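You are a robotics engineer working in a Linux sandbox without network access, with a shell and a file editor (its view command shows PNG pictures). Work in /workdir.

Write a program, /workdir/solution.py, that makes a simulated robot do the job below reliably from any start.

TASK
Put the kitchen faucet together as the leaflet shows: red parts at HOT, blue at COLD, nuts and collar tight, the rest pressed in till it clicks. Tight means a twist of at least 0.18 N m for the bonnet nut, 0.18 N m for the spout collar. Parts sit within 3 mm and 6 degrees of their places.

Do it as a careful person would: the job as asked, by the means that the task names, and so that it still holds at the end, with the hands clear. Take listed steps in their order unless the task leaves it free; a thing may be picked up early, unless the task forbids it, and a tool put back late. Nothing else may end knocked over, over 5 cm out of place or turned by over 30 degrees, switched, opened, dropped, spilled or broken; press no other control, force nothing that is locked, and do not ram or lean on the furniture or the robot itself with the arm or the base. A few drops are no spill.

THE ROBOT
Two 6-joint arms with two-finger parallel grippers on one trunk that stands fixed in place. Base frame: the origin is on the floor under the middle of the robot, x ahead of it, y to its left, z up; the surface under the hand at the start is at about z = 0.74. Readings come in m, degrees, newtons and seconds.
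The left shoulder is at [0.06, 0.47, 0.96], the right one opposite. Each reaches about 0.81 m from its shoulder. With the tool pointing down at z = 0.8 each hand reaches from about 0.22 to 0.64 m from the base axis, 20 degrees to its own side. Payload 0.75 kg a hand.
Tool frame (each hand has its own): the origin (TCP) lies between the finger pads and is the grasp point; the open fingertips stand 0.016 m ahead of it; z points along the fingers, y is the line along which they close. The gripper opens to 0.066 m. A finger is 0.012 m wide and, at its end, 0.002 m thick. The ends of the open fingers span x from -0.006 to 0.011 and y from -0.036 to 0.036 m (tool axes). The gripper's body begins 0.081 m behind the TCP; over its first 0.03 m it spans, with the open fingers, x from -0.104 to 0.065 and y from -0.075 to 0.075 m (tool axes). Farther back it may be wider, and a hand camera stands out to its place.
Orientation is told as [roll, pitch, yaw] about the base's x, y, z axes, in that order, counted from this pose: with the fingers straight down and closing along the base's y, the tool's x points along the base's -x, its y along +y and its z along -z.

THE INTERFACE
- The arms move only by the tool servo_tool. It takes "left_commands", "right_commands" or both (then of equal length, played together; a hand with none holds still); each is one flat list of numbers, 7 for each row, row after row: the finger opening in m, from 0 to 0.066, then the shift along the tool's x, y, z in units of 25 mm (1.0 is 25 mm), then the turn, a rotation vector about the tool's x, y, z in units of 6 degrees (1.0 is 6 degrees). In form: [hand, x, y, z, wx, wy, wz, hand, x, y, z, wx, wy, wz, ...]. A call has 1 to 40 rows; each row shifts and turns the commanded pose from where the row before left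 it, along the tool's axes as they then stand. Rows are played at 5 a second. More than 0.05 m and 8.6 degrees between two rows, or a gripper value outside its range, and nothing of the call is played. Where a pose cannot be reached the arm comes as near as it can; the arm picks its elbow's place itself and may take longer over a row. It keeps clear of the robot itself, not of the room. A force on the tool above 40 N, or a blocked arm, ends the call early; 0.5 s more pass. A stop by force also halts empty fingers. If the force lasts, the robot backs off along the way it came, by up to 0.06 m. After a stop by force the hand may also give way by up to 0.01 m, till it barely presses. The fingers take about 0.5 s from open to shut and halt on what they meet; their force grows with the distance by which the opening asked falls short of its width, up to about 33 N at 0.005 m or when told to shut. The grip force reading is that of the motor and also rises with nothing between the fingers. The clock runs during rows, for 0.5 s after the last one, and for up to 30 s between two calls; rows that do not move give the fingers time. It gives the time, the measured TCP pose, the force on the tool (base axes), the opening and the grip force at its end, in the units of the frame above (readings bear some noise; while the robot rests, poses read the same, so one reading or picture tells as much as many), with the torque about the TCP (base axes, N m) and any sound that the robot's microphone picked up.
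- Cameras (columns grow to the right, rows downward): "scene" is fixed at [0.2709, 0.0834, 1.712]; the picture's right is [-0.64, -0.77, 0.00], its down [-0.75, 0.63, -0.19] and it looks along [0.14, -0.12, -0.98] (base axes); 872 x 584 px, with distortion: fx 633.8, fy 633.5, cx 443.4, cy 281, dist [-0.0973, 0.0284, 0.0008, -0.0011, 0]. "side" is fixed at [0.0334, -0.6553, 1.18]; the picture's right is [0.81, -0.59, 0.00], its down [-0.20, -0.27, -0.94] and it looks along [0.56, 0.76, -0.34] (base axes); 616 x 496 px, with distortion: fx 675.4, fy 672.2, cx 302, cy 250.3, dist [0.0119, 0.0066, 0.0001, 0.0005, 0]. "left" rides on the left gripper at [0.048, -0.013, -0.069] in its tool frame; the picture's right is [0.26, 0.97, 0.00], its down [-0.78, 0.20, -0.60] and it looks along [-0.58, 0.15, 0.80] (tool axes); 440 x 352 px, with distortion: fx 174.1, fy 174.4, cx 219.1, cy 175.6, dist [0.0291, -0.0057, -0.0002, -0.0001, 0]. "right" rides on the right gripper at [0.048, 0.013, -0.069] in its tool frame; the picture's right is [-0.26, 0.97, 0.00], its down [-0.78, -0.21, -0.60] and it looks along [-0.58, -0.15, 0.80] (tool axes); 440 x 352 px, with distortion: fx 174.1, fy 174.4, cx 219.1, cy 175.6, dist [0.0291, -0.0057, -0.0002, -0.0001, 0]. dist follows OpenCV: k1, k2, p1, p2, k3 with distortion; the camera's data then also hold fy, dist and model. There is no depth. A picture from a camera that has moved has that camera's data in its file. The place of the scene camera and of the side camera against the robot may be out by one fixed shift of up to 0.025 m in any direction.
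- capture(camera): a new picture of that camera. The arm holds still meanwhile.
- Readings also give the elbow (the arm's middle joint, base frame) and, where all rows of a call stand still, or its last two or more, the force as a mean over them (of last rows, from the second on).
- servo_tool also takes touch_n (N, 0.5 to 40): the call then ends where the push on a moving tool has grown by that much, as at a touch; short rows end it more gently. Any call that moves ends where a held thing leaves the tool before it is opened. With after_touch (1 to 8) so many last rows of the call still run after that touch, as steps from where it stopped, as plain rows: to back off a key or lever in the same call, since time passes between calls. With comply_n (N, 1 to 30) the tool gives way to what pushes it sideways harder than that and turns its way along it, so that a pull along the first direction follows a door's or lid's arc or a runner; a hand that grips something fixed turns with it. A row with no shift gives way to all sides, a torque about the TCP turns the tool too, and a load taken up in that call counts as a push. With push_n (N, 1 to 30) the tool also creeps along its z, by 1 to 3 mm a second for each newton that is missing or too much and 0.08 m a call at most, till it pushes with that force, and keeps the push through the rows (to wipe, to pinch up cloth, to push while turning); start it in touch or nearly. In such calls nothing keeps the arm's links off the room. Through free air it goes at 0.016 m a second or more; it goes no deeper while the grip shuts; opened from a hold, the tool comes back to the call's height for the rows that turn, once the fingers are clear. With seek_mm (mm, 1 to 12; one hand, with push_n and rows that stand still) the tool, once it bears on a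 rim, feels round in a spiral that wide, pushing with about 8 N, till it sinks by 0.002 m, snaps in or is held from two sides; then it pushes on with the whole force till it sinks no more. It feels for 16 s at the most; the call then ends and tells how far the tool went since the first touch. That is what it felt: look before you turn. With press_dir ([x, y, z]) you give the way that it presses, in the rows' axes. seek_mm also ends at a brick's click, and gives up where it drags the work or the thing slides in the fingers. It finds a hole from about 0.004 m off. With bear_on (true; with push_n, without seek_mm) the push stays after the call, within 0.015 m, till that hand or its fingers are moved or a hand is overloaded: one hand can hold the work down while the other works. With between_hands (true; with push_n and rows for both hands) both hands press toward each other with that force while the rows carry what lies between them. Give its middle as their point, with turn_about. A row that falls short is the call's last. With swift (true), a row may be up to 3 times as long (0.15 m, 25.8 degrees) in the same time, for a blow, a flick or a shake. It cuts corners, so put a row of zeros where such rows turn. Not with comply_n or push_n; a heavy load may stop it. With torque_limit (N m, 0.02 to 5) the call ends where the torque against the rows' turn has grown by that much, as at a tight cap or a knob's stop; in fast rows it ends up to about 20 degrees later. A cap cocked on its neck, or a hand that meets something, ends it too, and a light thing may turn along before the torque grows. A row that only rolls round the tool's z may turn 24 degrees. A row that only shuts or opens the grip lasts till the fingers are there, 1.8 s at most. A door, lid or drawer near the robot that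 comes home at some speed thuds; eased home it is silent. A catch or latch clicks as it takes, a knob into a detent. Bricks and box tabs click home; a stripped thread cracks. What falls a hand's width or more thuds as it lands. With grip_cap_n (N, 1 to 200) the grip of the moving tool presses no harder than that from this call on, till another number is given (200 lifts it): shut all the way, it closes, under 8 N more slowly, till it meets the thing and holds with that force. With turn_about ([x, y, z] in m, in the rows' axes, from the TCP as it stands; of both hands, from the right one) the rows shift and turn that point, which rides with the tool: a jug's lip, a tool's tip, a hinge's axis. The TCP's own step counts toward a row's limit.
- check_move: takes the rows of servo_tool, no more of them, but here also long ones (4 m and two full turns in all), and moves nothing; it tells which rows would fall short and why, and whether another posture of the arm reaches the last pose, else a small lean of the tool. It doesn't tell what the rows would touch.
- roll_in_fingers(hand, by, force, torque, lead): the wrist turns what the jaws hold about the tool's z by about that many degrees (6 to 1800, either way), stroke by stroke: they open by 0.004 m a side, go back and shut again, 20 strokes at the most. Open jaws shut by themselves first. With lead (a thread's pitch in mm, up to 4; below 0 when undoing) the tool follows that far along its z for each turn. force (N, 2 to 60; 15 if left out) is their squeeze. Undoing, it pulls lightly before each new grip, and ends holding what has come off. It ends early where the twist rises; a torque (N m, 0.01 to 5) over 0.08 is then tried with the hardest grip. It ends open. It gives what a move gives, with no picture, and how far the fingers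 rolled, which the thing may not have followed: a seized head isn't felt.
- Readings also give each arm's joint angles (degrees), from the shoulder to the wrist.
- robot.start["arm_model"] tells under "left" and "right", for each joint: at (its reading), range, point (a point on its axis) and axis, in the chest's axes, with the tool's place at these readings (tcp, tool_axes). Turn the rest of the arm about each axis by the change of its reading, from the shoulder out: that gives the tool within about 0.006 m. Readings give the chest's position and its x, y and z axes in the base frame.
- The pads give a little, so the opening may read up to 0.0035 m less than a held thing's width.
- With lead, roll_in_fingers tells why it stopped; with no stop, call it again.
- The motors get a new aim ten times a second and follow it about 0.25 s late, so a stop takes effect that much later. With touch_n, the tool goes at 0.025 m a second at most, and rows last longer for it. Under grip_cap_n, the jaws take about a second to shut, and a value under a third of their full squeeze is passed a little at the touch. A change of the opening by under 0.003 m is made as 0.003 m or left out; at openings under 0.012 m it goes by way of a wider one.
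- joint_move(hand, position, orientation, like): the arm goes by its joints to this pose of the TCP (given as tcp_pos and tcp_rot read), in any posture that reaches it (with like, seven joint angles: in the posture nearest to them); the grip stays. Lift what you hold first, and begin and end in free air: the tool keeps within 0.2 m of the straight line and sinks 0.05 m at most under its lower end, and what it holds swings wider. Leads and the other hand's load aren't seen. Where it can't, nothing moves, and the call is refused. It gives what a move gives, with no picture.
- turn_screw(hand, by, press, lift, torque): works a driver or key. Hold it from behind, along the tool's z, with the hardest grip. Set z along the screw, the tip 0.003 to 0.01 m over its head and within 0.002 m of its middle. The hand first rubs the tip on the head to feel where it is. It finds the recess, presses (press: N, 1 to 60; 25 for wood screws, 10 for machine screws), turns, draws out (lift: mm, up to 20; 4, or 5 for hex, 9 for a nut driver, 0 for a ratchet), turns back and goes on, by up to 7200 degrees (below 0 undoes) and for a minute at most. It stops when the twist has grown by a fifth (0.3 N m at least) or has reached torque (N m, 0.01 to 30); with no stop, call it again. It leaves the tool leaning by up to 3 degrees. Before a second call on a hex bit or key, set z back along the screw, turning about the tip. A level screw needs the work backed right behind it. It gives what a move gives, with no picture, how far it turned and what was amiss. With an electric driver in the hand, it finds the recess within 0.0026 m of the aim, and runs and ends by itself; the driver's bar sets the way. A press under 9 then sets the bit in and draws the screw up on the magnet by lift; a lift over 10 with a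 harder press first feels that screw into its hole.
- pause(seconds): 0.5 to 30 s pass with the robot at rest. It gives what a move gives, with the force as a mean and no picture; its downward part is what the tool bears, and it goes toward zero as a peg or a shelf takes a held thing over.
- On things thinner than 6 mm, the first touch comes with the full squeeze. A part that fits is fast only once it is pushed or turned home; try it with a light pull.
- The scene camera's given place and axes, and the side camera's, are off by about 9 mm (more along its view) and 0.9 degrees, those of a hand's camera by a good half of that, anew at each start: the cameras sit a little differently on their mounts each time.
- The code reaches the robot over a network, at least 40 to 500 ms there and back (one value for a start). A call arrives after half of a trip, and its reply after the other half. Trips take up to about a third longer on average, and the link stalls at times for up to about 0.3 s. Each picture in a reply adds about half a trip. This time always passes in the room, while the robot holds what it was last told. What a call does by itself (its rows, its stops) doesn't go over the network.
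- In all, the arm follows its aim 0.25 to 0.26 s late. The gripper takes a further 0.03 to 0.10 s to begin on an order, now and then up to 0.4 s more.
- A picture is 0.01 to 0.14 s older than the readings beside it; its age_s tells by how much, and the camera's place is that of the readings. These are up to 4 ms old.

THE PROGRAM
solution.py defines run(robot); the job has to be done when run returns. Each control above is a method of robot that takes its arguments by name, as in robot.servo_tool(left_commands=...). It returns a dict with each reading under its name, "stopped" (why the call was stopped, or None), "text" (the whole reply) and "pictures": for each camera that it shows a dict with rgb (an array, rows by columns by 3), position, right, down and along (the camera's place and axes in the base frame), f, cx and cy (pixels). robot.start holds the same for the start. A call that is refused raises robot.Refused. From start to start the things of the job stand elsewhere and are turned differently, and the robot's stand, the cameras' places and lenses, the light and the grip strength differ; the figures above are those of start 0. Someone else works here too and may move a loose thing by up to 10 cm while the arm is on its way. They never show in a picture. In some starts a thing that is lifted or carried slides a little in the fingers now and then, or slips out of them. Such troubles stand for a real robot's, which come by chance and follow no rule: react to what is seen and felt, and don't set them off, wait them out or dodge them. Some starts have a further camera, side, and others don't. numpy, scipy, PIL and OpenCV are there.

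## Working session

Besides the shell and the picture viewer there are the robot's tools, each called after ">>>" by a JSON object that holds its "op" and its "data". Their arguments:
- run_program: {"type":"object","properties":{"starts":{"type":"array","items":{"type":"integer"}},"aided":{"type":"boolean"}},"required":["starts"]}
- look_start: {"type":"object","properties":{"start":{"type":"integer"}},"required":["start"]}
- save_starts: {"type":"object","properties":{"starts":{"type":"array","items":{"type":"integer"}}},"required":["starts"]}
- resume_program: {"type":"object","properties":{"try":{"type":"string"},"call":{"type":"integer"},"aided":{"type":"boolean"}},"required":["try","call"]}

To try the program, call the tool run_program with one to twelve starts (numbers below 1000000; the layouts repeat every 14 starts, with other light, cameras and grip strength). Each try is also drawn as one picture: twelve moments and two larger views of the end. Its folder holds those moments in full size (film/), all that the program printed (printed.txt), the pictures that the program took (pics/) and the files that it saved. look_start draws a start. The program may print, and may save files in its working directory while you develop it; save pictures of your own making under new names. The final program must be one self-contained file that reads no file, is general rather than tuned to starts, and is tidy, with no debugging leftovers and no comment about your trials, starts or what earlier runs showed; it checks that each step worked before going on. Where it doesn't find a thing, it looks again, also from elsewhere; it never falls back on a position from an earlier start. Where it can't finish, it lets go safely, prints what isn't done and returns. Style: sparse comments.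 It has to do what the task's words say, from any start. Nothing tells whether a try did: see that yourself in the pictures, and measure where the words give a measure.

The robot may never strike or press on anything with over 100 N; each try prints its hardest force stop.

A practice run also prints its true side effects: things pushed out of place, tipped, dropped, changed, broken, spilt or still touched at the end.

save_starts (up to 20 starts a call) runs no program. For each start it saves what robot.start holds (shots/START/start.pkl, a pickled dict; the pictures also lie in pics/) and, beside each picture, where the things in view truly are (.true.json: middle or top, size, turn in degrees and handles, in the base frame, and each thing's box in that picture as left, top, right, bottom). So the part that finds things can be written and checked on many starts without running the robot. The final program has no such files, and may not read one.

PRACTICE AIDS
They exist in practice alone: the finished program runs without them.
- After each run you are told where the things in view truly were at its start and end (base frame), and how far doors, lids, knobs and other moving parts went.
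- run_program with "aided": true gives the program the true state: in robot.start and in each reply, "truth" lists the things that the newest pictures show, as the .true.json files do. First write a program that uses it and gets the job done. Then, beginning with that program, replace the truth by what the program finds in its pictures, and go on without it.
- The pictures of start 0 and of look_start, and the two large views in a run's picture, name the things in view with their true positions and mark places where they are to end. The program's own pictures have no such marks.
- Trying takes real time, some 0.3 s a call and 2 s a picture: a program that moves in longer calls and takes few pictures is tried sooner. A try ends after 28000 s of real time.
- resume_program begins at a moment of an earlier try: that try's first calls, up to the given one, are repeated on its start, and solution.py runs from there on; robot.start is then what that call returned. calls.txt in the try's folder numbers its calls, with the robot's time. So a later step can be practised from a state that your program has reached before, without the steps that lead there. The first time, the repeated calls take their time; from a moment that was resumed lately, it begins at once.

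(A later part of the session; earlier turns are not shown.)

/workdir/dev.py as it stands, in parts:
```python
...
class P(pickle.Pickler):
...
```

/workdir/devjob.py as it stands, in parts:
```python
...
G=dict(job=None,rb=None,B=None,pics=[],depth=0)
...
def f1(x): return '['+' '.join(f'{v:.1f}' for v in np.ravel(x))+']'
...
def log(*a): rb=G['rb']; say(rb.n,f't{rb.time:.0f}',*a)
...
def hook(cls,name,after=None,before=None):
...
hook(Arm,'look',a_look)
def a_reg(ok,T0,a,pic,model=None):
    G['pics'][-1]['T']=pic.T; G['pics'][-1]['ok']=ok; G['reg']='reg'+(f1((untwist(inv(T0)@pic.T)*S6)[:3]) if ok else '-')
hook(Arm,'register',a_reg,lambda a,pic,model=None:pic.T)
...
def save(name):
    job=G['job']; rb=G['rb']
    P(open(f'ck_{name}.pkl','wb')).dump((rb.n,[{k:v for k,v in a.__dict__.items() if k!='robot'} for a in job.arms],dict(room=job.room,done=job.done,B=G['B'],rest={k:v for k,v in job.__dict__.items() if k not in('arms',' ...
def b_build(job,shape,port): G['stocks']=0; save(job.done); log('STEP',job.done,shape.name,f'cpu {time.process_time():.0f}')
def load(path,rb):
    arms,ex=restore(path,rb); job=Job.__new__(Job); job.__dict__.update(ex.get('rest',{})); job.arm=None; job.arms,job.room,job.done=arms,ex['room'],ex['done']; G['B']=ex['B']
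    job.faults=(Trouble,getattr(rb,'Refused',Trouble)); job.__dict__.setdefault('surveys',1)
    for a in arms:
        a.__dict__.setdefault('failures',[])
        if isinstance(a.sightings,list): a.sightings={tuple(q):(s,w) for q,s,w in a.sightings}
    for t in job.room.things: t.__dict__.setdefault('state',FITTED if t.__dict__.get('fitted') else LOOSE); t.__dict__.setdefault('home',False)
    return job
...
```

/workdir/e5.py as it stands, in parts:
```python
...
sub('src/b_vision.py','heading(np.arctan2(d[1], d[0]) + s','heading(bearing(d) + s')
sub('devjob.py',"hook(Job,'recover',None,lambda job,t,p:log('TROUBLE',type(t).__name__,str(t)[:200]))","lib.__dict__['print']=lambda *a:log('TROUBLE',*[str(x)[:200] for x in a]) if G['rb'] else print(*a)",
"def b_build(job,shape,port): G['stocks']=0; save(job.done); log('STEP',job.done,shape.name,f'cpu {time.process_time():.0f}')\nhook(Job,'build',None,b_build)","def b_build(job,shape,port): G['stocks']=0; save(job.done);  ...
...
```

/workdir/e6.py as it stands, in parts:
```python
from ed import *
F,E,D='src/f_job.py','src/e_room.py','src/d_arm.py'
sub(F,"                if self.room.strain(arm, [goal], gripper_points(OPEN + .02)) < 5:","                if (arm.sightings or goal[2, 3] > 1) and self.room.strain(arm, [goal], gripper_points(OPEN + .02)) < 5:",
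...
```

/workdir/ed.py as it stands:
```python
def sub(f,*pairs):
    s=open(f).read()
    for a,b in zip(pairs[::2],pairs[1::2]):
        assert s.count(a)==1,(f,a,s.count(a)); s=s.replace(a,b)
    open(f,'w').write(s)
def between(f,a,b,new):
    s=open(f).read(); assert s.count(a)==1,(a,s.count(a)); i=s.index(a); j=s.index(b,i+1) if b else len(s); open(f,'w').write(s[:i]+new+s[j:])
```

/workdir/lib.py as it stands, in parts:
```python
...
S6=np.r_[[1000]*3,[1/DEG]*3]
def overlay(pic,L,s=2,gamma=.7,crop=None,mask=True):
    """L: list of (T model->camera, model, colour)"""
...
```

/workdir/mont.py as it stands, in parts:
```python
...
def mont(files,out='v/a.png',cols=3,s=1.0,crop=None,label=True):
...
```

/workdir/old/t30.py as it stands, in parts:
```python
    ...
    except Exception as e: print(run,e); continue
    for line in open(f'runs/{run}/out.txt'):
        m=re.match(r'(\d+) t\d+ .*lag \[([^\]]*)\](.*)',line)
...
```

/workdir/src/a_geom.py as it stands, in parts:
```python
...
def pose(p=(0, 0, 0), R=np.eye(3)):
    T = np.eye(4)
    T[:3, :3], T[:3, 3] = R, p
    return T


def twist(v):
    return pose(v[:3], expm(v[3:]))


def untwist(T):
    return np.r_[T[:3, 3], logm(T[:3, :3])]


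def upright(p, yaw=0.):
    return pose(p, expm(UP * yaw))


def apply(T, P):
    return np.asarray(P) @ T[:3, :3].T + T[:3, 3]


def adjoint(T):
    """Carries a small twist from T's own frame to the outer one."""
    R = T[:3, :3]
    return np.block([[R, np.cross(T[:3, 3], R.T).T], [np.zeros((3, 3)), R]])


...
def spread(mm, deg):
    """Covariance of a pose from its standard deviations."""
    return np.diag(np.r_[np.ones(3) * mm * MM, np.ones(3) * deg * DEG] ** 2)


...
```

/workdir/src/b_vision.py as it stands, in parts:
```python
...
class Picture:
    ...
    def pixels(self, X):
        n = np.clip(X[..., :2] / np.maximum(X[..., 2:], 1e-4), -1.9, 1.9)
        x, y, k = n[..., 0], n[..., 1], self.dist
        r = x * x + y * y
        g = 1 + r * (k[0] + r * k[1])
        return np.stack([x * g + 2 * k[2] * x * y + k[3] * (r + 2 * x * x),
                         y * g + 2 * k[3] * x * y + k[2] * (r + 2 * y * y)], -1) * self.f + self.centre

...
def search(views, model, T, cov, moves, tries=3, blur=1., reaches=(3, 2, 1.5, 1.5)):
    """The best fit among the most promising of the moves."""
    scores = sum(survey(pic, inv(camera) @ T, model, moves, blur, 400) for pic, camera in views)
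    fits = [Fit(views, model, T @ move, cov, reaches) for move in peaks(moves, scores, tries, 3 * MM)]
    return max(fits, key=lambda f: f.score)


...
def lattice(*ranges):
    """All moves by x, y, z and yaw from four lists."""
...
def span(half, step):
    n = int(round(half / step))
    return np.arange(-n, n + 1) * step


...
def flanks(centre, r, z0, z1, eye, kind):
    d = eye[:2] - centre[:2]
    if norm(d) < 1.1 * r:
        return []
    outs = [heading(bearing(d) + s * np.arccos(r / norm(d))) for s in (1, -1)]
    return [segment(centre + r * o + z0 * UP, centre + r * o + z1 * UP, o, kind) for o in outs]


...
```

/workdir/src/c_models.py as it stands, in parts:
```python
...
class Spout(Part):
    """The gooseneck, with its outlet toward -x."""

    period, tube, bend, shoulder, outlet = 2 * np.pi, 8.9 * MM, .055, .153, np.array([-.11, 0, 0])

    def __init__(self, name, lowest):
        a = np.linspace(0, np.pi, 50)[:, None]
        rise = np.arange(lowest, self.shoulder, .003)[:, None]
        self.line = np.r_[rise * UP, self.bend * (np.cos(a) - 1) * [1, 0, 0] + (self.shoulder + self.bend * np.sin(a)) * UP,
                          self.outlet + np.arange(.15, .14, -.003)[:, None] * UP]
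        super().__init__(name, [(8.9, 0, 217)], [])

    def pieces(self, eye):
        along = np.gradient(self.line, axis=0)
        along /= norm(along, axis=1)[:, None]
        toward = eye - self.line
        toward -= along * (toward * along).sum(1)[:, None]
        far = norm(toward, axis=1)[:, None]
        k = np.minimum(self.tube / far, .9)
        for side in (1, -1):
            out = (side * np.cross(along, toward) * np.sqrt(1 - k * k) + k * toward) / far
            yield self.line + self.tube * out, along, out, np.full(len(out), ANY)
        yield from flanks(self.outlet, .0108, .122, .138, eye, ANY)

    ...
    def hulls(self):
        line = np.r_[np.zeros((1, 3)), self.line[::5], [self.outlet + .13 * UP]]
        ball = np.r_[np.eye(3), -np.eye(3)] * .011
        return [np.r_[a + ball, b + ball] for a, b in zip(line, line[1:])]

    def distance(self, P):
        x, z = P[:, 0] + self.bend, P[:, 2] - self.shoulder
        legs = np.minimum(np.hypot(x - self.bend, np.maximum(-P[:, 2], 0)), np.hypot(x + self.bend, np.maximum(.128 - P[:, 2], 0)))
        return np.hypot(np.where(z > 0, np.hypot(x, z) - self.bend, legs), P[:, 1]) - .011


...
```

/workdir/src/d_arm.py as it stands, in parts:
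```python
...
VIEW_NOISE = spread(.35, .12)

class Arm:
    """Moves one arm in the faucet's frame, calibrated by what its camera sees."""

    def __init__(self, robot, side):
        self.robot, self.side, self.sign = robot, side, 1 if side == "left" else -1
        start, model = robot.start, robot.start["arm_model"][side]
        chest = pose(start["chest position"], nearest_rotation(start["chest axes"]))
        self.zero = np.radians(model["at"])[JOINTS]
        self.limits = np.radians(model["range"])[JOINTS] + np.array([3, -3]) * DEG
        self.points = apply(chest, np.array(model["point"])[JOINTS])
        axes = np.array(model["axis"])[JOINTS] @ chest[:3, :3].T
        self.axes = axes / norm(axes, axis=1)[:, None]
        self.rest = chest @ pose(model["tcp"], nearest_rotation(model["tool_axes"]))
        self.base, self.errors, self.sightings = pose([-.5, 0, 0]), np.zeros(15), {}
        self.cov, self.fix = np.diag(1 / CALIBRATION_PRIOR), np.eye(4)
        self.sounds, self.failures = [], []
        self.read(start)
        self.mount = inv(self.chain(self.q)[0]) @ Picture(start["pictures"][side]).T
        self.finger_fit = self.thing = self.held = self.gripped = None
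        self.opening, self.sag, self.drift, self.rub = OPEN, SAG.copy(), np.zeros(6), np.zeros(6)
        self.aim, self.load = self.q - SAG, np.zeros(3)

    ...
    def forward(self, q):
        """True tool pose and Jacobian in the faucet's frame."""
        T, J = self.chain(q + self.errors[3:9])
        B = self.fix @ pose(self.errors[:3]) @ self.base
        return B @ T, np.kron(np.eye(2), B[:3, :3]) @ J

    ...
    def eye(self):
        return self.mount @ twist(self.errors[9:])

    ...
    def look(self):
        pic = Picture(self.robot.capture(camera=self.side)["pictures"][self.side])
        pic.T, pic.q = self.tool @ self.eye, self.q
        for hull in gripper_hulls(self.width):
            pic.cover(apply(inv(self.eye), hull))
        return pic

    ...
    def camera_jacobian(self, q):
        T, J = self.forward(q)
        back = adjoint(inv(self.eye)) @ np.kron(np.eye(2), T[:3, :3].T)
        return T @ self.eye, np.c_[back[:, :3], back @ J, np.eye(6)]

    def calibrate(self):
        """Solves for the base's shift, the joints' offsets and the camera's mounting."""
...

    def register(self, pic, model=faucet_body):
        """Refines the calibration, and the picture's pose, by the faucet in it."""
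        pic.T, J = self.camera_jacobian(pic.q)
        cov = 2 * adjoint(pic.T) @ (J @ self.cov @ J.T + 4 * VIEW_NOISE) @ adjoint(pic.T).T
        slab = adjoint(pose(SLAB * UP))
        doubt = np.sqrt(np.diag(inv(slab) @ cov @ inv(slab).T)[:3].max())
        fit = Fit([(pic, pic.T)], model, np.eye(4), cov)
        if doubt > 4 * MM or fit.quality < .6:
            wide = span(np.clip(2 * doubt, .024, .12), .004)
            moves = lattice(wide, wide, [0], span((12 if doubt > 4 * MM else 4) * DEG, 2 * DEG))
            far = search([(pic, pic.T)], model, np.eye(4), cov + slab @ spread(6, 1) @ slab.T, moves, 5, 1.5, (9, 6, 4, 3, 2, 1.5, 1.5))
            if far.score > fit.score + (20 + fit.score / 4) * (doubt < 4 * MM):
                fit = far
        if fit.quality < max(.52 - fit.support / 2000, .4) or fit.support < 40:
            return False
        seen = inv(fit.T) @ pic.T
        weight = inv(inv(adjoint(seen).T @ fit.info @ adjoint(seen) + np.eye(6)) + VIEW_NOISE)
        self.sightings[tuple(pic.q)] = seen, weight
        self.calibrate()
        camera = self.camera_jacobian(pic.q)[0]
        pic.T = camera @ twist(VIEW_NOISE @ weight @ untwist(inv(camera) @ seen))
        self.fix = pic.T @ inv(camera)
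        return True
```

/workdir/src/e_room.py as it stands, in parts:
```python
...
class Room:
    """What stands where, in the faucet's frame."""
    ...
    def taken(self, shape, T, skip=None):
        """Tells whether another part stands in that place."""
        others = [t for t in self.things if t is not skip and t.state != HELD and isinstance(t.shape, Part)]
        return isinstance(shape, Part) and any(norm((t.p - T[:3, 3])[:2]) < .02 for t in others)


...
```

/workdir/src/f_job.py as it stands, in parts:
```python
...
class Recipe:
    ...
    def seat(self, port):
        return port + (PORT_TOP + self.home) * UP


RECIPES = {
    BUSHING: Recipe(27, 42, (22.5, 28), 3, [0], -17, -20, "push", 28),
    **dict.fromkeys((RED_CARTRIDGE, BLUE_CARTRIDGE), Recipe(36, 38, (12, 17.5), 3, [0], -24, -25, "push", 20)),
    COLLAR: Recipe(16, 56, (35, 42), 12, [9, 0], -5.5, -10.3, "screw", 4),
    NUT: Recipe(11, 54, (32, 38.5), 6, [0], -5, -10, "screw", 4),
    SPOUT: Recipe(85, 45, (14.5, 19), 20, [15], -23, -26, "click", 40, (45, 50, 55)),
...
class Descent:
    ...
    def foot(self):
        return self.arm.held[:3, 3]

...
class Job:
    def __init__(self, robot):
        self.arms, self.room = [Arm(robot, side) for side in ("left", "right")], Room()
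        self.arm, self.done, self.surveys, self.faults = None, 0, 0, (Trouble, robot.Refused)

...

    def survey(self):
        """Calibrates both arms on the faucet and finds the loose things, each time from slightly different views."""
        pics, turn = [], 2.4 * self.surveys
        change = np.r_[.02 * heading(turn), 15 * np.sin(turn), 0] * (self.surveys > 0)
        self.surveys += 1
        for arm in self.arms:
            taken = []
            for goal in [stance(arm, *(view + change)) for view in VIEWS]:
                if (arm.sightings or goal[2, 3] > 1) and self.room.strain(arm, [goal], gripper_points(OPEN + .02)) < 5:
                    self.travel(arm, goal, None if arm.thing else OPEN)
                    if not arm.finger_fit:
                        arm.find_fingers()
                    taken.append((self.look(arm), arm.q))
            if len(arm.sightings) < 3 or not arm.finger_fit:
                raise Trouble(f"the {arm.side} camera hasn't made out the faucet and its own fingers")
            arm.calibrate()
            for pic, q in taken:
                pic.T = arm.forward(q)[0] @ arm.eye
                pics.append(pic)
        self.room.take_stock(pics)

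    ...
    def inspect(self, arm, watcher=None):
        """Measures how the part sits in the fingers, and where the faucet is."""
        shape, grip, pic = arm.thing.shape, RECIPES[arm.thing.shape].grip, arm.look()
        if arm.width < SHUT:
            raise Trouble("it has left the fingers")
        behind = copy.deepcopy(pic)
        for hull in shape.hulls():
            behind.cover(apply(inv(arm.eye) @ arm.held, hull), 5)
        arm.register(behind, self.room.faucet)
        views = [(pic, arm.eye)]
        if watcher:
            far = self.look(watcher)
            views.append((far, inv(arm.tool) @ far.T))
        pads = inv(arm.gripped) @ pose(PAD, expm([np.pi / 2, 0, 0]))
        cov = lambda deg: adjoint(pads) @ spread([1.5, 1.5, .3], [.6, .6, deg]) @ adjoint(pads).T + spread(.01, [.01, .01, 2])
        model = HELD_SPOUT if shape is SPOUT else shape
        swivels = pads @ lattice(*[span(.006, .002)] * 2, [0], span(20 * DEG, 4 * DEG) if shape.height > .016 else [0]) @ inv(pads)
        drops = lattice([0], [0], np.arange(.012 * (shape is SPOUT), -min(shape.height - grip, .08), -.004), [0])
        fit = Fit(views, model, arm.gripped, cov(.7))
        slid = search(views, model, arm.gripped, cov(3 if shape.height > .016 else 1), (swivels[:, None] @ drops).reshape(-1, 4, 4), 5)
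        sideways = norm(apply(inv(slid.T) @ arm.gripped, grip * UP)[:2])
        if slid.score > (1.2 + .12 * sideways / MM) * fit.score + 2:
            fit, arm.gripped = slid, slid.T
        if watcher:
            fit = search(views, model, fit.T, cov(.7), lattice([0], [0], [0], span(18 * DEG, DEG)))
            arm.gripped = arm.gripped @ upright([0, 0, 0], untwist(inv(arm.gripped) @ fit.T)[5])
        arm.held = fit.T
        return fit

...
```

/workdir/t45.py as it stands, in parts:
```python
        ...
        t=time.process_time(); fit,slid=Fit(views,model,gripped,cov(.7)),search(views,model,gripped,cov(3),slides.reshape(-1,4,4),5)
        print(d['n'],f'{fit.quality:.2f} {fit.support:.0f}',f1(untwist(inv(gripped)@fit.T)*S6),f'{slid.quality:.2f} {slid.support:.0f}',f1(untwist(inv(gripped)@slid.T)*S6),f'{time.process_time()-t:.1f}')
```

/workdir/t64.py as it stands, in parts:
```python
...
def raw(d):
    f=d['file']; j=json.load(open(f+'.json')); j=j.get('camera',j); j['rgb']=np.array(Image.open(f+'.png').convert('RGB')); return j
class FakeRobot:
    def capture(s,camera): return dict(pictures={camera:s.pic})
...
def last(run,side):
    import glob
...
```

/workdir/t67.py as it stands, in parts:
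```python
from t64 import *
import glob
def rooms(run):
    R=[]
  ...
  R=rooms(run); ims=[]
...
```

View /workdir/v/a.png

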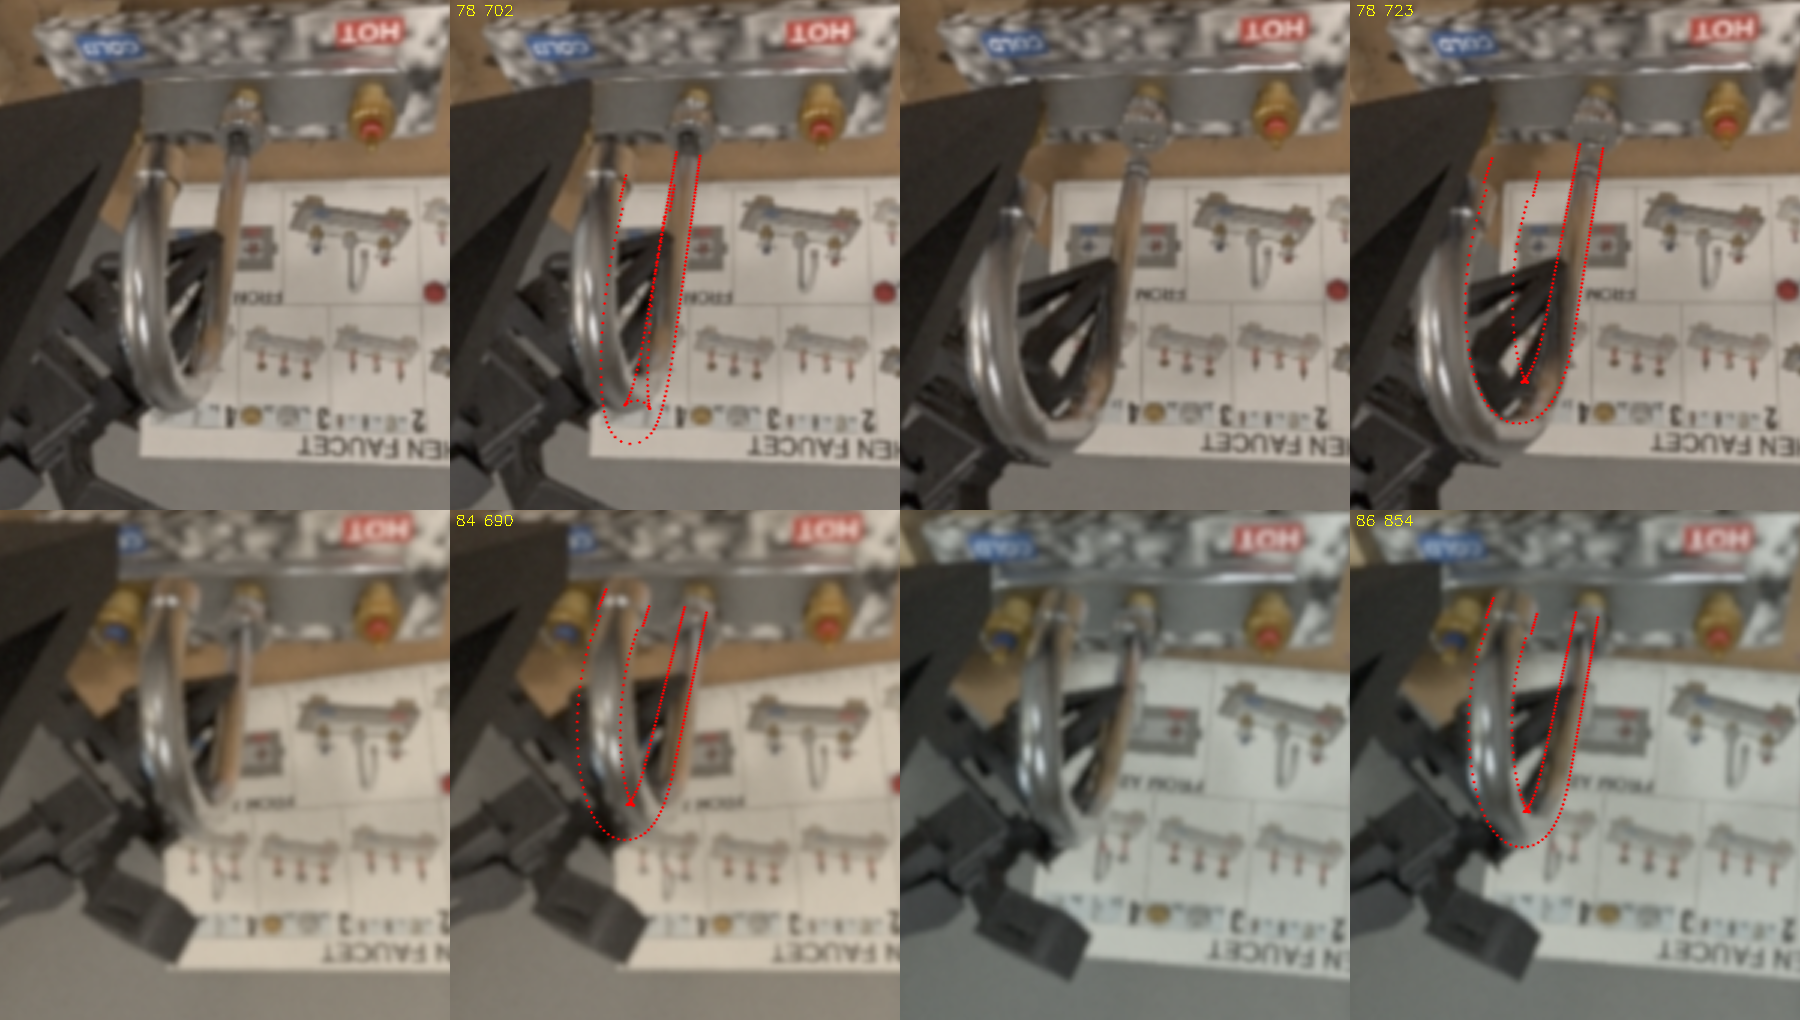

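```bash
cd /workdir; rm -f v/*.png; python - <<'E'
import glob,cv2,numpy as np
ims=[]
for r in (75,76,77,78,80,81,82,83,84,85,86):
    f=sorted(glob.glob(f'runs/035_start{r}/pics/*scene.png'),key=lambda f:int(f.split('/')[-1].split('_')[0]))[-1]
    im=cv2.imread(f); ims.append(im)
print(im.shape,f)
import json
out=[]
for r,im in zip((75,76,77,78,80,81,82,83,84,85,86),ims):
    j=json.load(open(sorted(glob.glob(f'runs/035_start{r}/pics/*scene.json'))[0])); j=j.get('camera',j)
    R=np.array([j['right'],j['down'],j['along']]); X=R@(np.array([.46,0,.9])-j['position']); u=(X[:2]/X[2]*j['f']+[j['cx'],j['cy']]).astype(int)
    c=cv2.resize(im[u[1]-100:u[1]+100,u[0]-110:u[0]+110],None,fx=2,fy=2,interpolation=cv2.INTER_CUBIC); cv2.putText(c,str(r),(5,15),0,.5,(0,255,255),1); out.append(c); print(r,np.round(j['position'],2),j['f'])
from mont import mont
mont(out,cols=4)
E
```

```text
(584, 872, 3) runs/035_start86/pics/1097_scene.png
75 [ 0.67 -0.16  1.7 ] 695.1
76 [ 0.54 -0.05  1.76] 656.8
77 [0.19 0.06 1.72] 595.7
78 [0.13 0.48 1.56] 723.0
80 [0.49 0.   1.73] 626.2
81 [ 0.52 -0.16  2.07] 731.6
82 [0.42 0.08 1.72] 611.4
83 [0.5  0.08 1.8 ] 538.2
84 [0.68 0.07 2.04] 731.6
85 [0.59 0.04 1.7 ] 581.7
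86 [0.45 0.01 1.75] 599.8
```

View /workdir/v/a.png

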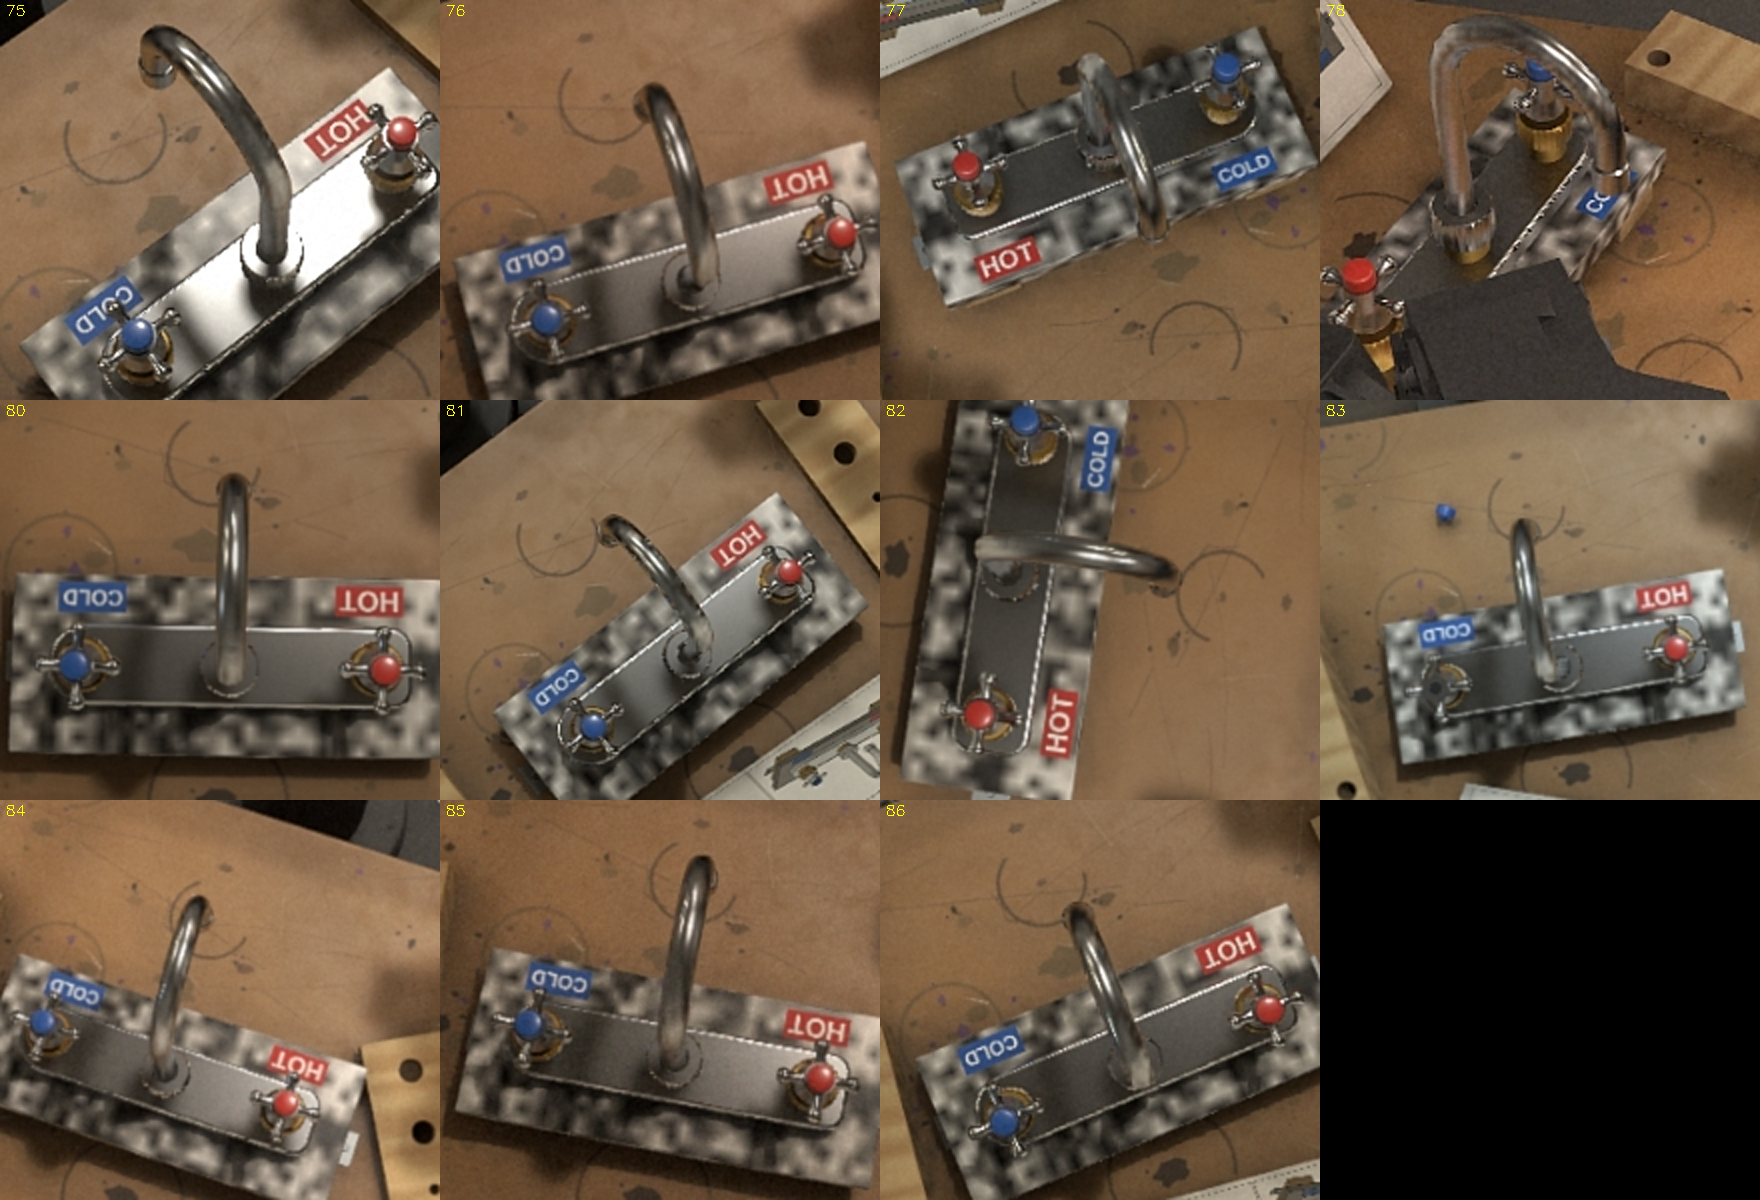

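```bash
cd /workdir; python - <<'E'
from ed import *
between('src/d_arm.py',"    def register(self","",'''    def register(self, pic, model=faucet_body):
        """Refines the calibration, and the picture's pose, by the faucet in it."""
        pic.T, J = self.camera_jacobian(pic.q)
        fit = find_faucet(pic, model, 2 * J @ self.cov @ J.T + 8 * VIEW_NOISE)
        if not fit:
            return False
        seen = inv(fit.T) @ pic.T
        weight = inv(inv(adjoint(seen).T @ fit.info @ adjoint(seen) + np.eye(6)) + VIEW_NOISE)
        self.sightings[tuple(pic.q)] = seen, weight
        self.calibrate()
        camera = self.camera_jacobian(pic.q)[0]
        pic.T = camera @ twist(VIEW_NOISE @ weight @ untwist(inv(camera) @ seen))
        self.fix = pic.T @ inv(camera)
        return True
''')
sub('src/d_arm.py',"class Arm:\n",'''def find_faucet(pic, model, cov):
    """The faucet's fit in a picture whose pose is known to within a covariance, or None."""
    cov, slab = adjoint(pic.T) @ cov @ adjoint(pic.T).T, adjoint(pose(SLAB * UP))
    doubt = np.sqrt(np.diag(inv(slab) @ cov @ inv(slab).T)[:3].max())
    fit, vague = Fit([(pic, pic.T)], model, np.eye(4), cov), doubt > 4 * MM
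    if vague or fit.quality < .6:
        wide = span(np.clip(2 * doubt, .024, .12), .004)
        moves = lattice(wide, wide, [0], span((12 if vague else 4) * DEG, 2 * DEG))
        far = search([(pic, pic.T)], model, np.eye(4), cov + slab @ spread(6, 1) @ slab.T, moves, 5, 1.5, (9, 6, 4, 3, 2, 1.5, 1.5))
        if far.score > fit.score + (0 if vague else 20 + fit.score / 4):
            fit = far
    if fit.support > 40 and fit.quality > max(.52 - fit.support / 2000, .4):
        return fit


class Arm:
''')
sub('src/f_job.py',
'''    def survey(self):''','''    def overhead(self):
        """The scene camera's picture, placed by the faucet in it, or None."""
        pic = Picture(self.robot.capture(camera="scene")["pictures"]["scene"])
        pic.T = pose(np.mean([arm.errors[:3] for arm in self.arms], 0)) @ self.arms[0].base @ pic.T
        fit = find_faucet(pic, self.room.faucet, spread(20, 1.2))
        if fit:
            pic.T = inv(fit.T) @ pic.T
            return pic

    def survey(self):''',
"        self.arms, self.room = [Arm(robot, side) for side in (\"left\", \"right\")], Room()","        self.robot, self.arms, self.room = robot, [Arm(robot, side) for side in (\"left\", \"right\")], Room()",
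"                    taken.append((self.look(arm), arm.q))","                    taken.append(self.look(arm))",
'''            arm.calibrate()
            for pic, q in taken:
                pic.T = arm.forward(q)[0] @ arm.eye
                pics.append(pic)
''','''            for pic in reversed(taken):
                arm.register(pic, self.room.faucet)
            arm.calibrate()
            for pic in taken:
                pic.T = arm.camera_jacobian(pic.q)[0]
            pics += taken
''',
'''        views = [(pic, arm.eye)]
        if watcher:
            far = self.look(watcher)
            views.append((far, inv(arm.tool) @ far.T))
''','''        views, model = [(pic, arm.eye)], HELD_SPOUT if shape is SPOUT else shape
        if watcher:
            views += [(far, inv(arm.tool) @ far.T) for far in (self.look(watcher), self.overhead()) if far]
            moves = lattice([0], span(.004, .002), span(.032, .004), span(12 * DEG, 1.5 * DEG))
            change = untwist(inv(arm.gripped) @ search(views[1:], model, arm.held, spread([2, 2, 4], [1.5, 1.5, 4]), moves, 6).T)
            arm.gripped = arm.gripped @ upright(change[2] * UP, change[5])
''',
"+ spread(.01, [.01, .01, 2])\n        model = HELD_SPOUT if shape is SPOUT else shape\n","+ spread(.01, [.01, .01, .01 if watcher else 2])\n",
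'''        if watcher:
            fit = search(views, model, fit.T, cov(.7), lattice([0], [0], [0], span(18 * DEG, DEG)))
            arm.gripped = arm.gripped @ upright([0, 0, 0], untwist(inv(arm.gripped) @ fit.T)[5])
''','')
sub('devjob.py',"if k not in('arms','room','done','arm','faults')","if k not in('arms','room','done','arm','faults','robot')","job.arm=None;","job.arm=None; job.robot=rb;",
"def a_reg(ok,T0,a,pic,model=None):\n    G['pics'][-1]['T']=pic.T; G['pics'][-1]['ok']=ok;","def a_reg(ok,T0,a,pic,model=None):\n    P=next(P for P in G['pics'][::-1] if P['q'] is pic.q or (P['q']==pic.q).all()); P['T']=pic.T; P['ok']=ok;")
E
cat >> devjob.py <<'E'
hook(Job,'overhead',lambda r,c,job:(G.setdefault('scenes',[]).append((G['rb'].n,r.T if r else None)),None if r else log('  no overhead')))
E
cat > t70.py <<'E'
from t67 import *
for run in sys.argv[1:]:
    f=sorted(glob.glob(f'runs/{run}/pics/*scene.png'),key=lambda f:int(f.split('/')[-1].split('_')[0]))[-1][:-4]
    pic=Picture(raw(dict(file=f))); arms=[last(run,s) for s in('left','right')]; room=rooms(run)[-1][1]
    pic.T = pose(np.mean([arm.errors[:3] for arm in arms], 0)) @ arms[0].base @ pic.T
    t=time.process_time(); fit=find_faucet(pic, room.faucet, spread(20, 1.2))
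    if not fit: print(run,'none'); continue
    T0=pic.T; pic.T=inv(fit.T)@pic.T
    s=search([(pic,pic.T)],HELD_SPOUT,upright(RECIPES[SPOUT].seat(MIDDLE)),spread([2,2,4],[1.5,1.5,4]),lattice([0], span(.004, .002), span(.032, .004), span(12 * DEG, 1.5 * DEG)),6)
    tr=[l for l in open(f'runs/{run}/out.txt') if l.startswith('FINAL spout |')]
    print(run,f'{fit.quality:.2f} {fit.support:.0f}',f1((pic.T-T0)[:3,3]*1000),f'{time.process_time()-t:.1f}s spout {s.quality:.2f}',f1(untwist(inv(upright(RECIPES[SPOUT].seat(MIDDLE)))@s.T)*S6),tr[0][30:].strip() if tr else '')
E
python t70.py 035_start{75,76,77,78,79,80,81,82,83,84,85,86}
```

```text
035_start75 0.72 607 [21.4 -7.1 -9.5] 1.2s spout 0.80 [0.7 -0.1 -5.2 0.0 -0.2 -0.2] 2 0.0] yaw 0 tilt 0
035_start76 0.65 562 [2.5 -19.5 -9.2] 1.3s spout 0.65 [1.3 0.5 -8.6 0.0 -0.3 0.3] 1 0.0] yaw 0 tilt 0
035_start77 0.69 571 [0.2 15.6 -20.2] 1.2s spout 0.57 [-0.1 -0.1 7.7 -0.0 -0.4 0.0] .1 0.0] yaw 0 tilt 0
035_start78 0.53 429 [-11.0 4.0 -22.6] 1.2s spout 0.51 [-0.4 1.8 -2.9 0.3 -0.5 9.0] .0 0.0] yaw 0 tilt 0
035_start79 0.68 373 [-64.9 3.7 -36.8] 0.6s spout 0.28 [1.4 1.9 -3.5 0.3 -0.4 5.2] 190.6 -67.0] yaw 3 tilt 1
035_start80 0.67 588 [0.5 0.3 -16.2] 1.1s spout 0.74 [6.0 0.3 -31.5 0.1 1.8 -0.7] 4 0.0] yaw 0 tilt 0
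035_start81 0.72 623 [9.1 0.3 -1.1] 1.3s spout 0.68 [2.1 3.3 -32.8 0.2 -1.6 -1.3] .1 0.0] yaw 0 tilt 0
035_start82 0.67 579 [-14.0 7.8 -15.8] 1.2s spout 0.53 [-0.2 -0.6 7.3 0.2 0.3 -2.1] .1 0.0] yaw 0 tilt 0
035_start83 0.66 554 [2.5 -7.4 -12.8] 1.1s spout 0.55 [1.3 -1.5 -11.8 0.0 -0.4 -0.0] .4 0.0] yaw 1 tilt 0
035_start84 0.67 582 [-3.3 21.1 -14.1] 1.4s spout 0.69 [-0.4 1.5 -0.9 0.4 0.7 3.6] .0 0.0] yaw 4 tilt 0
035_start85 0.65 565 [12.6 -6.0 -18.2] 1.2s spout 0.50 [1.3 1.0 -20.5 -0.6 1.3 3.3] .1 0.0] yaw 0 tilt 0
035_start86 0.67 583 [-4.5 -5.8 -14.7] 1.3s spout 0.55 [-0.1 -0.6 -8.5 -0.1 0.0 -1.4] 2 0.0] yaw -1 tilt 0
```

```bash
cd /workdir; cat > t70.py <<'E'
from t67 import *
ims=[]
for run in sys.argv[1:]:
    f=sorted(glob.glob(f'runs/{run}/pics/*scene.png'),key=lambda f:int(f.split('/')[-1].split('_')[0]))[-1][:-4]
    pic=Picture(raw(dict(file=f))); arms=[last(run,s) for s in('left','right')]; room=rooms(run)[-1][1]
    pic.T = pose(np.mean([arm.errors[:3] for arm in arms], 0)) @ arms[0].base @ pic.T
    fit=find_faucet(pic, room.faucet, spread(20, 1.2))
    pic.T=inv(fit.T)@pic.T; H=upright(RECIPES[SPOUT].seat(MIDDLE))
    sc=[]
    for a in np.arange(-12,12.1,1.5):
        s=Fit([(pic,pic.T)],HELD_SPOUT,H@upright([0,0,0],a*DEG),spread([.5,.5,2],[.5,.5,.5]),(2,1.5,1.5)); sc.append(s.quality)
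    sv=survey(pic,inv(pic.T)@H,HELD_SPOUT,lattice([0],[0],[0],np.arange(-12,12.1,1.5)*DEG),1.,400)
    s=Fit([(pic,pic.T)],HELD_SPOUT,H,spread([2,2,4],[1.5,1.5,4]))
    print(run[-2:],np.round(np.array(sc)*100).astype(int),f'{s.quality:.2f}',f1(untwist(inv(H)@s.T)*S6)); print('  ',np.round(sv*1000).astype(int))
    u=pic.pixels(apply(inv(pic.T),[-.05,0,.95])).astype(int)
    im=overlay(pic,[(inv(pic.T)@H,HELD_SPOUT,(0,255,0))],3,crop=[u[0]-75,u[1]-75,u[0]+75,u[1]+75]); ims.append(im)
mont(ims,cols=4)
E
rm -f v/*.png; python t70.py 035_start{75,77,78,82,83,84,85,86}; python - <<'E'
import pickle
l=pickle.load(open('/workdir/runs/035_start85/log.pkl','rb'))
print([t for t in l[-3][-1]['truth'] if 'goose' in t['name']])
E
```

```text
75 [50 49 50 50 55 58 54 73 80 74 62 57 58 58 57 54 57] 0.80 [0.9 -0.5 -3.5 0.0 -0.1 -0.3]
   [ 76  77  80  74  73  75  92  91 116 109  88  95  89  82  79  81  88]
77 [44 53 46 45 49 45 43 41 56 48 38 44 44 42 44 46 36] 0.54 [0.1 1.1 -1.0 0.3 -0.6 0.2]
   [ 6 14 11 15 21 13 14 19 32 29 19 22  9 12 19 22 12]
78 [42 43 44 42 45 47 47 48 47 43 39 41 45 41 44 41 42] 0.49 [0.5 0.6 0.6 0.2 -0.6 -0.9]
   [16 17 21 24 23 15 21 27 27 22 21 27 31 23 14 16 19]
82 [34 35 39 42 38 43 46 47 48 40 39 38 38 40 40 33 33] 0.52 [0.2 -0.7 -1.4 0.2 0.0 -1.4]
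   [12 12 17 16  6 10 22 18 28 19 16  9  2  3  9 14 12]
83 [30 31 31 30 32 33 36 38 41 44 32 37 34 30 27 29 27] 0.52 [1.5 -1.2 -1.3 -0.2 -0.6 0.3]
   [27 26 25 25 22 18 35 43 45 46 41 34 19 13 16 20 19]
84 [36 35 37 42 43 42 43 46 48 49 59 60 48 45 51 46 48] 0.53 [-0.7 1.2 0.1 0.8 -0.1 0.2]
   [-2 -1  3  7  8  4 -3  0 13 14 27 31 22 13  6  4  1]
85 [35 38 40 40 38 41 41 51 58 62 44 42 42 39 38 42 43] 0.61 [0.0 1.7 -1.4 0.6 1.2 0.4]
   [ 7 11 12 11  3  1  9 20 44 48 32 11  4 -2  8 12 13]
86 [39 41 40 37 39 37 53 55 41 37 35 36 39 41 38 36 33] 0.55 [0.1 -0.7 -0.6 -0.1 0.1 -1.4]
   [33 37 29 13  8 24 47 62 54 44 29 18 26 38 38 30 26]
[{'name': 'gooseneck spout', 'centre': [0.455, 0.0, 0.918], 'size': [0.022, 0.134, 0.217], 'yaw': -90.0, 'tilt': 0, 'foot_top_z': [0.809, 1.026]}]
```

View /workdir/v/a.png

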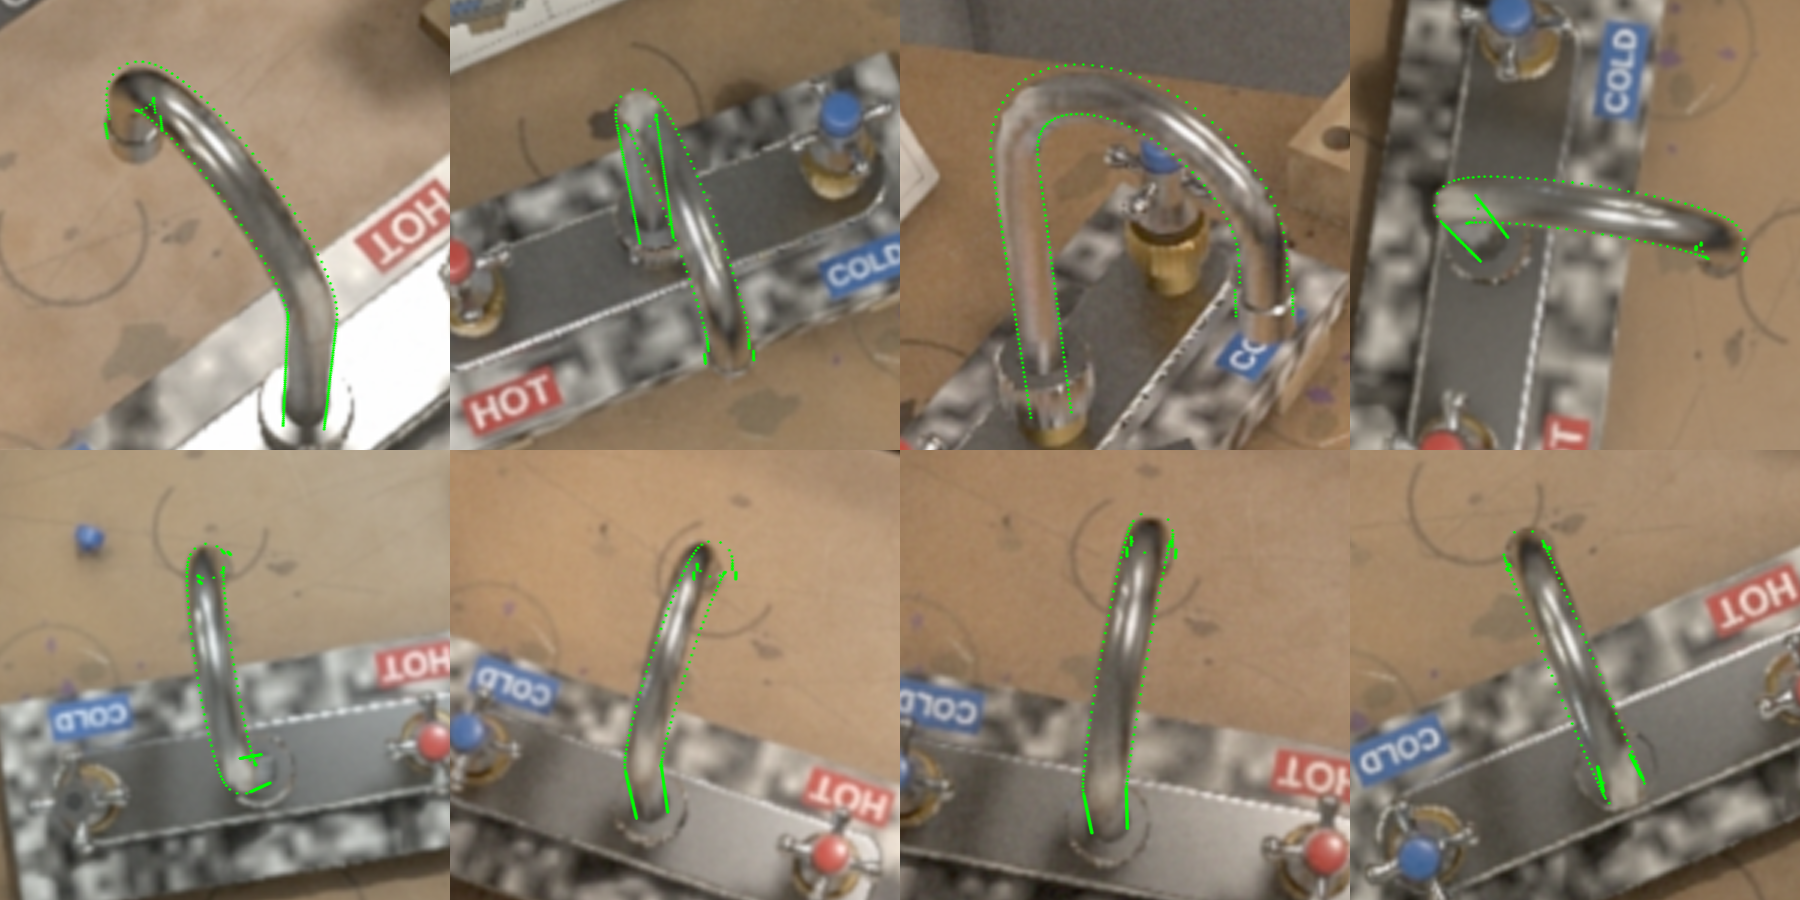

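```bash
cd /workdir; python - <<'E'
from ed import *
sub('src/c_models.py',"2 * np.pi, 8.9 * MM, .055, .153,","2 * np.pi, 8.9 * MM, .055, .1515,","np.arange(.15, .14, -.003)","np.arange(.148, .131, -.003)","flanks(self.outlet, .0108, .122, .138, eye, ANY)","flanks(self.outlet, .0108, .114, .129, eye, ANY)","[self.outlet + .13 * UP]","[self.outlet + .122 * UP]","np.maximum(.128 - P[:, 2], 0)","np.maximum(.122 - P[:, 2], 0)")
E
cat > t71.py <<'E'
import glob,re,sys
for f in sorted(glob.glob('/workdir/runs/03[25]*/out.txt')+glob.glob('/workdir/runs/029*/out.txt')):
    L=[re.sub(' +',' ',l).replace('[ ','[') for l in open(f)]; out=[]
    for i,l in enumerate(L):
        m=re.search(r'pick (\w+) cross handle .* az (\S+) lean (\d+)',l)
        if not m: continue
        s=None
        for k in L[i+1:i+14]:
            if ' pick ' in k or 'set down' in k or 'push' in k and s and 't' in s[5:]: break
            g=re.search(r'grip . F.* w (\S+)',k)
            if g: s=f"{m[1][0]}{m[3]:>2} w{g[1]}"
            if s and 'STOP' in k: s+=' OUT'; break
            g=re.search(r'inspect.* w (\S+) foot.*true-est \[\S+ \S+ (\S+)\] yaw \S+ tilt (\d+)',k)
            if s and g: s+=f' t{g[3]}/{g[1]}'; break
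        if s: out.append(s)
    print(f.split('/')[-2][-2:],' | '.join(out))
E
python t71.py
```

```text
52 r20 w26.2 t8/25.4 | l20 w27.7 t2/27.5 | r10 w25.2 t3/25.2
53 r20 w25.4 t7/25.4 | l20 w25.7 t2/25.7 | r20 w25.7 t5/25.7
54 l20 w28.2 t5/28.2 | r20 w26.7 t12/25.2
55 l28 w27.7 t3/27.5 | r20 w26.2 t7/25.5
56 r28 w21.1 t2/21.1 | l20 w25.7 t9/25.4 | r20 w26.1 t7/25.7
57 l20 w27.4 t3/27.4 | r20 w27.0 t4/27.0
58 r20 w27.5 t1/27.5 | l20 w27.8 t1/27.8 | r20 w27.8 t1/27.5
59 l20 w27.6 t2/27.4 | r20 w26.0 t7/25.5
60 l20 w27.2 t2/27.2 | l20 w27.0 t3/27.0 | r20 w27.0 t3/26.9
61 r28 w27.5 t5/27.2
62 r20 w26.4 t3/26.4 | l20 w26.1 t9/25.5 | r20 w26.1 t4/25.5
64 l20 w27.4 t2/27.4
63 l10 w25.5 t3/25.5 | r20 w26.1 t8/25.5
64 l28 w29.0 t1/28.8 | l28 w27.9 t2/27.8 | r20 w26.0 t1/25.6
65 l20 w26.2 t12/25.4 | r10 w25.4 t2/25.4
66 r20 w21.3 t0/21.3 | l20 w27.9 t0/27.6 | r10 w25.2 t2/25.2
67 r20 w25.7 t4/25.7 | l20 w26.5 t8/25.7 | r20 w27.7 t1/27.7
68 l20 w28.7 t1/28.6 | r20 w27.5 t2/27.4
69 l28 w26.9 t3/26.9 | r20 w27.3 t0/26.9
70 r28 w28.8 t1/28.8 | l20 w28.3 t2/27.8 | r20 w27.4 t1/26.9
71 l20 w21.3 t1/21.3 | r20 w27.4 t1/27.4
72 r20 w26.7 t6/26.1 | l20 w27.1 t3/27.1 | r20 w27.1 t1/27.1
73 l20 w27.2 t1/27.2 | r20 w26.9 t1/26.9
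74 l20 w26.2 t12/25.5 | l20 w27.4 t1/27.4 | r20 w26.6 t11/25.5
75 r28 w27.9 t1/27.6 | l20 w27.9 t1/27.9 | r20 w28.2 t0/27.9
76 r20 w26.4 t8/25.5 | l20 w26.8 t2/26.8 | r20 w26.4 t9/25.5
77 l28 w27.8 t0/27.8 | r20 w26.2 t4/25.7
78 l28 w28.2 t2/27.8 | l28 w29.8 t1/29.4 | r20 w27.5 OUT | r20 w27.5 t1/27.2
79 
80 r20 w27.6 t0/27.6 | l20 w28.3 t1/28.3 | r10 w25.6 OUT | r20 w26.2 t11/25.3
81 r20 w26.3 t3/26.3 | l20 w27.4 t0/27.4 | r20 w27.8 t0/27.4
82 l20 w27.4 t1/27.1 | r20 w25.9 t1/25.9
83 l28 w26.0 t9/25.7 | r20 w26.4 t12/25.4
84 r28 w27.7 t0/27.7 | l20 w27.3 t0/26.9 | r20 w27.3 t2/27.3
85 l20 w21.1 t0/21.1 | r20 w26.6 t7/25.7
86 r20 w26.3 t3/26.3 | l20 w27.0 t2/27.0 | r20 w27.4 t0/27.4
```

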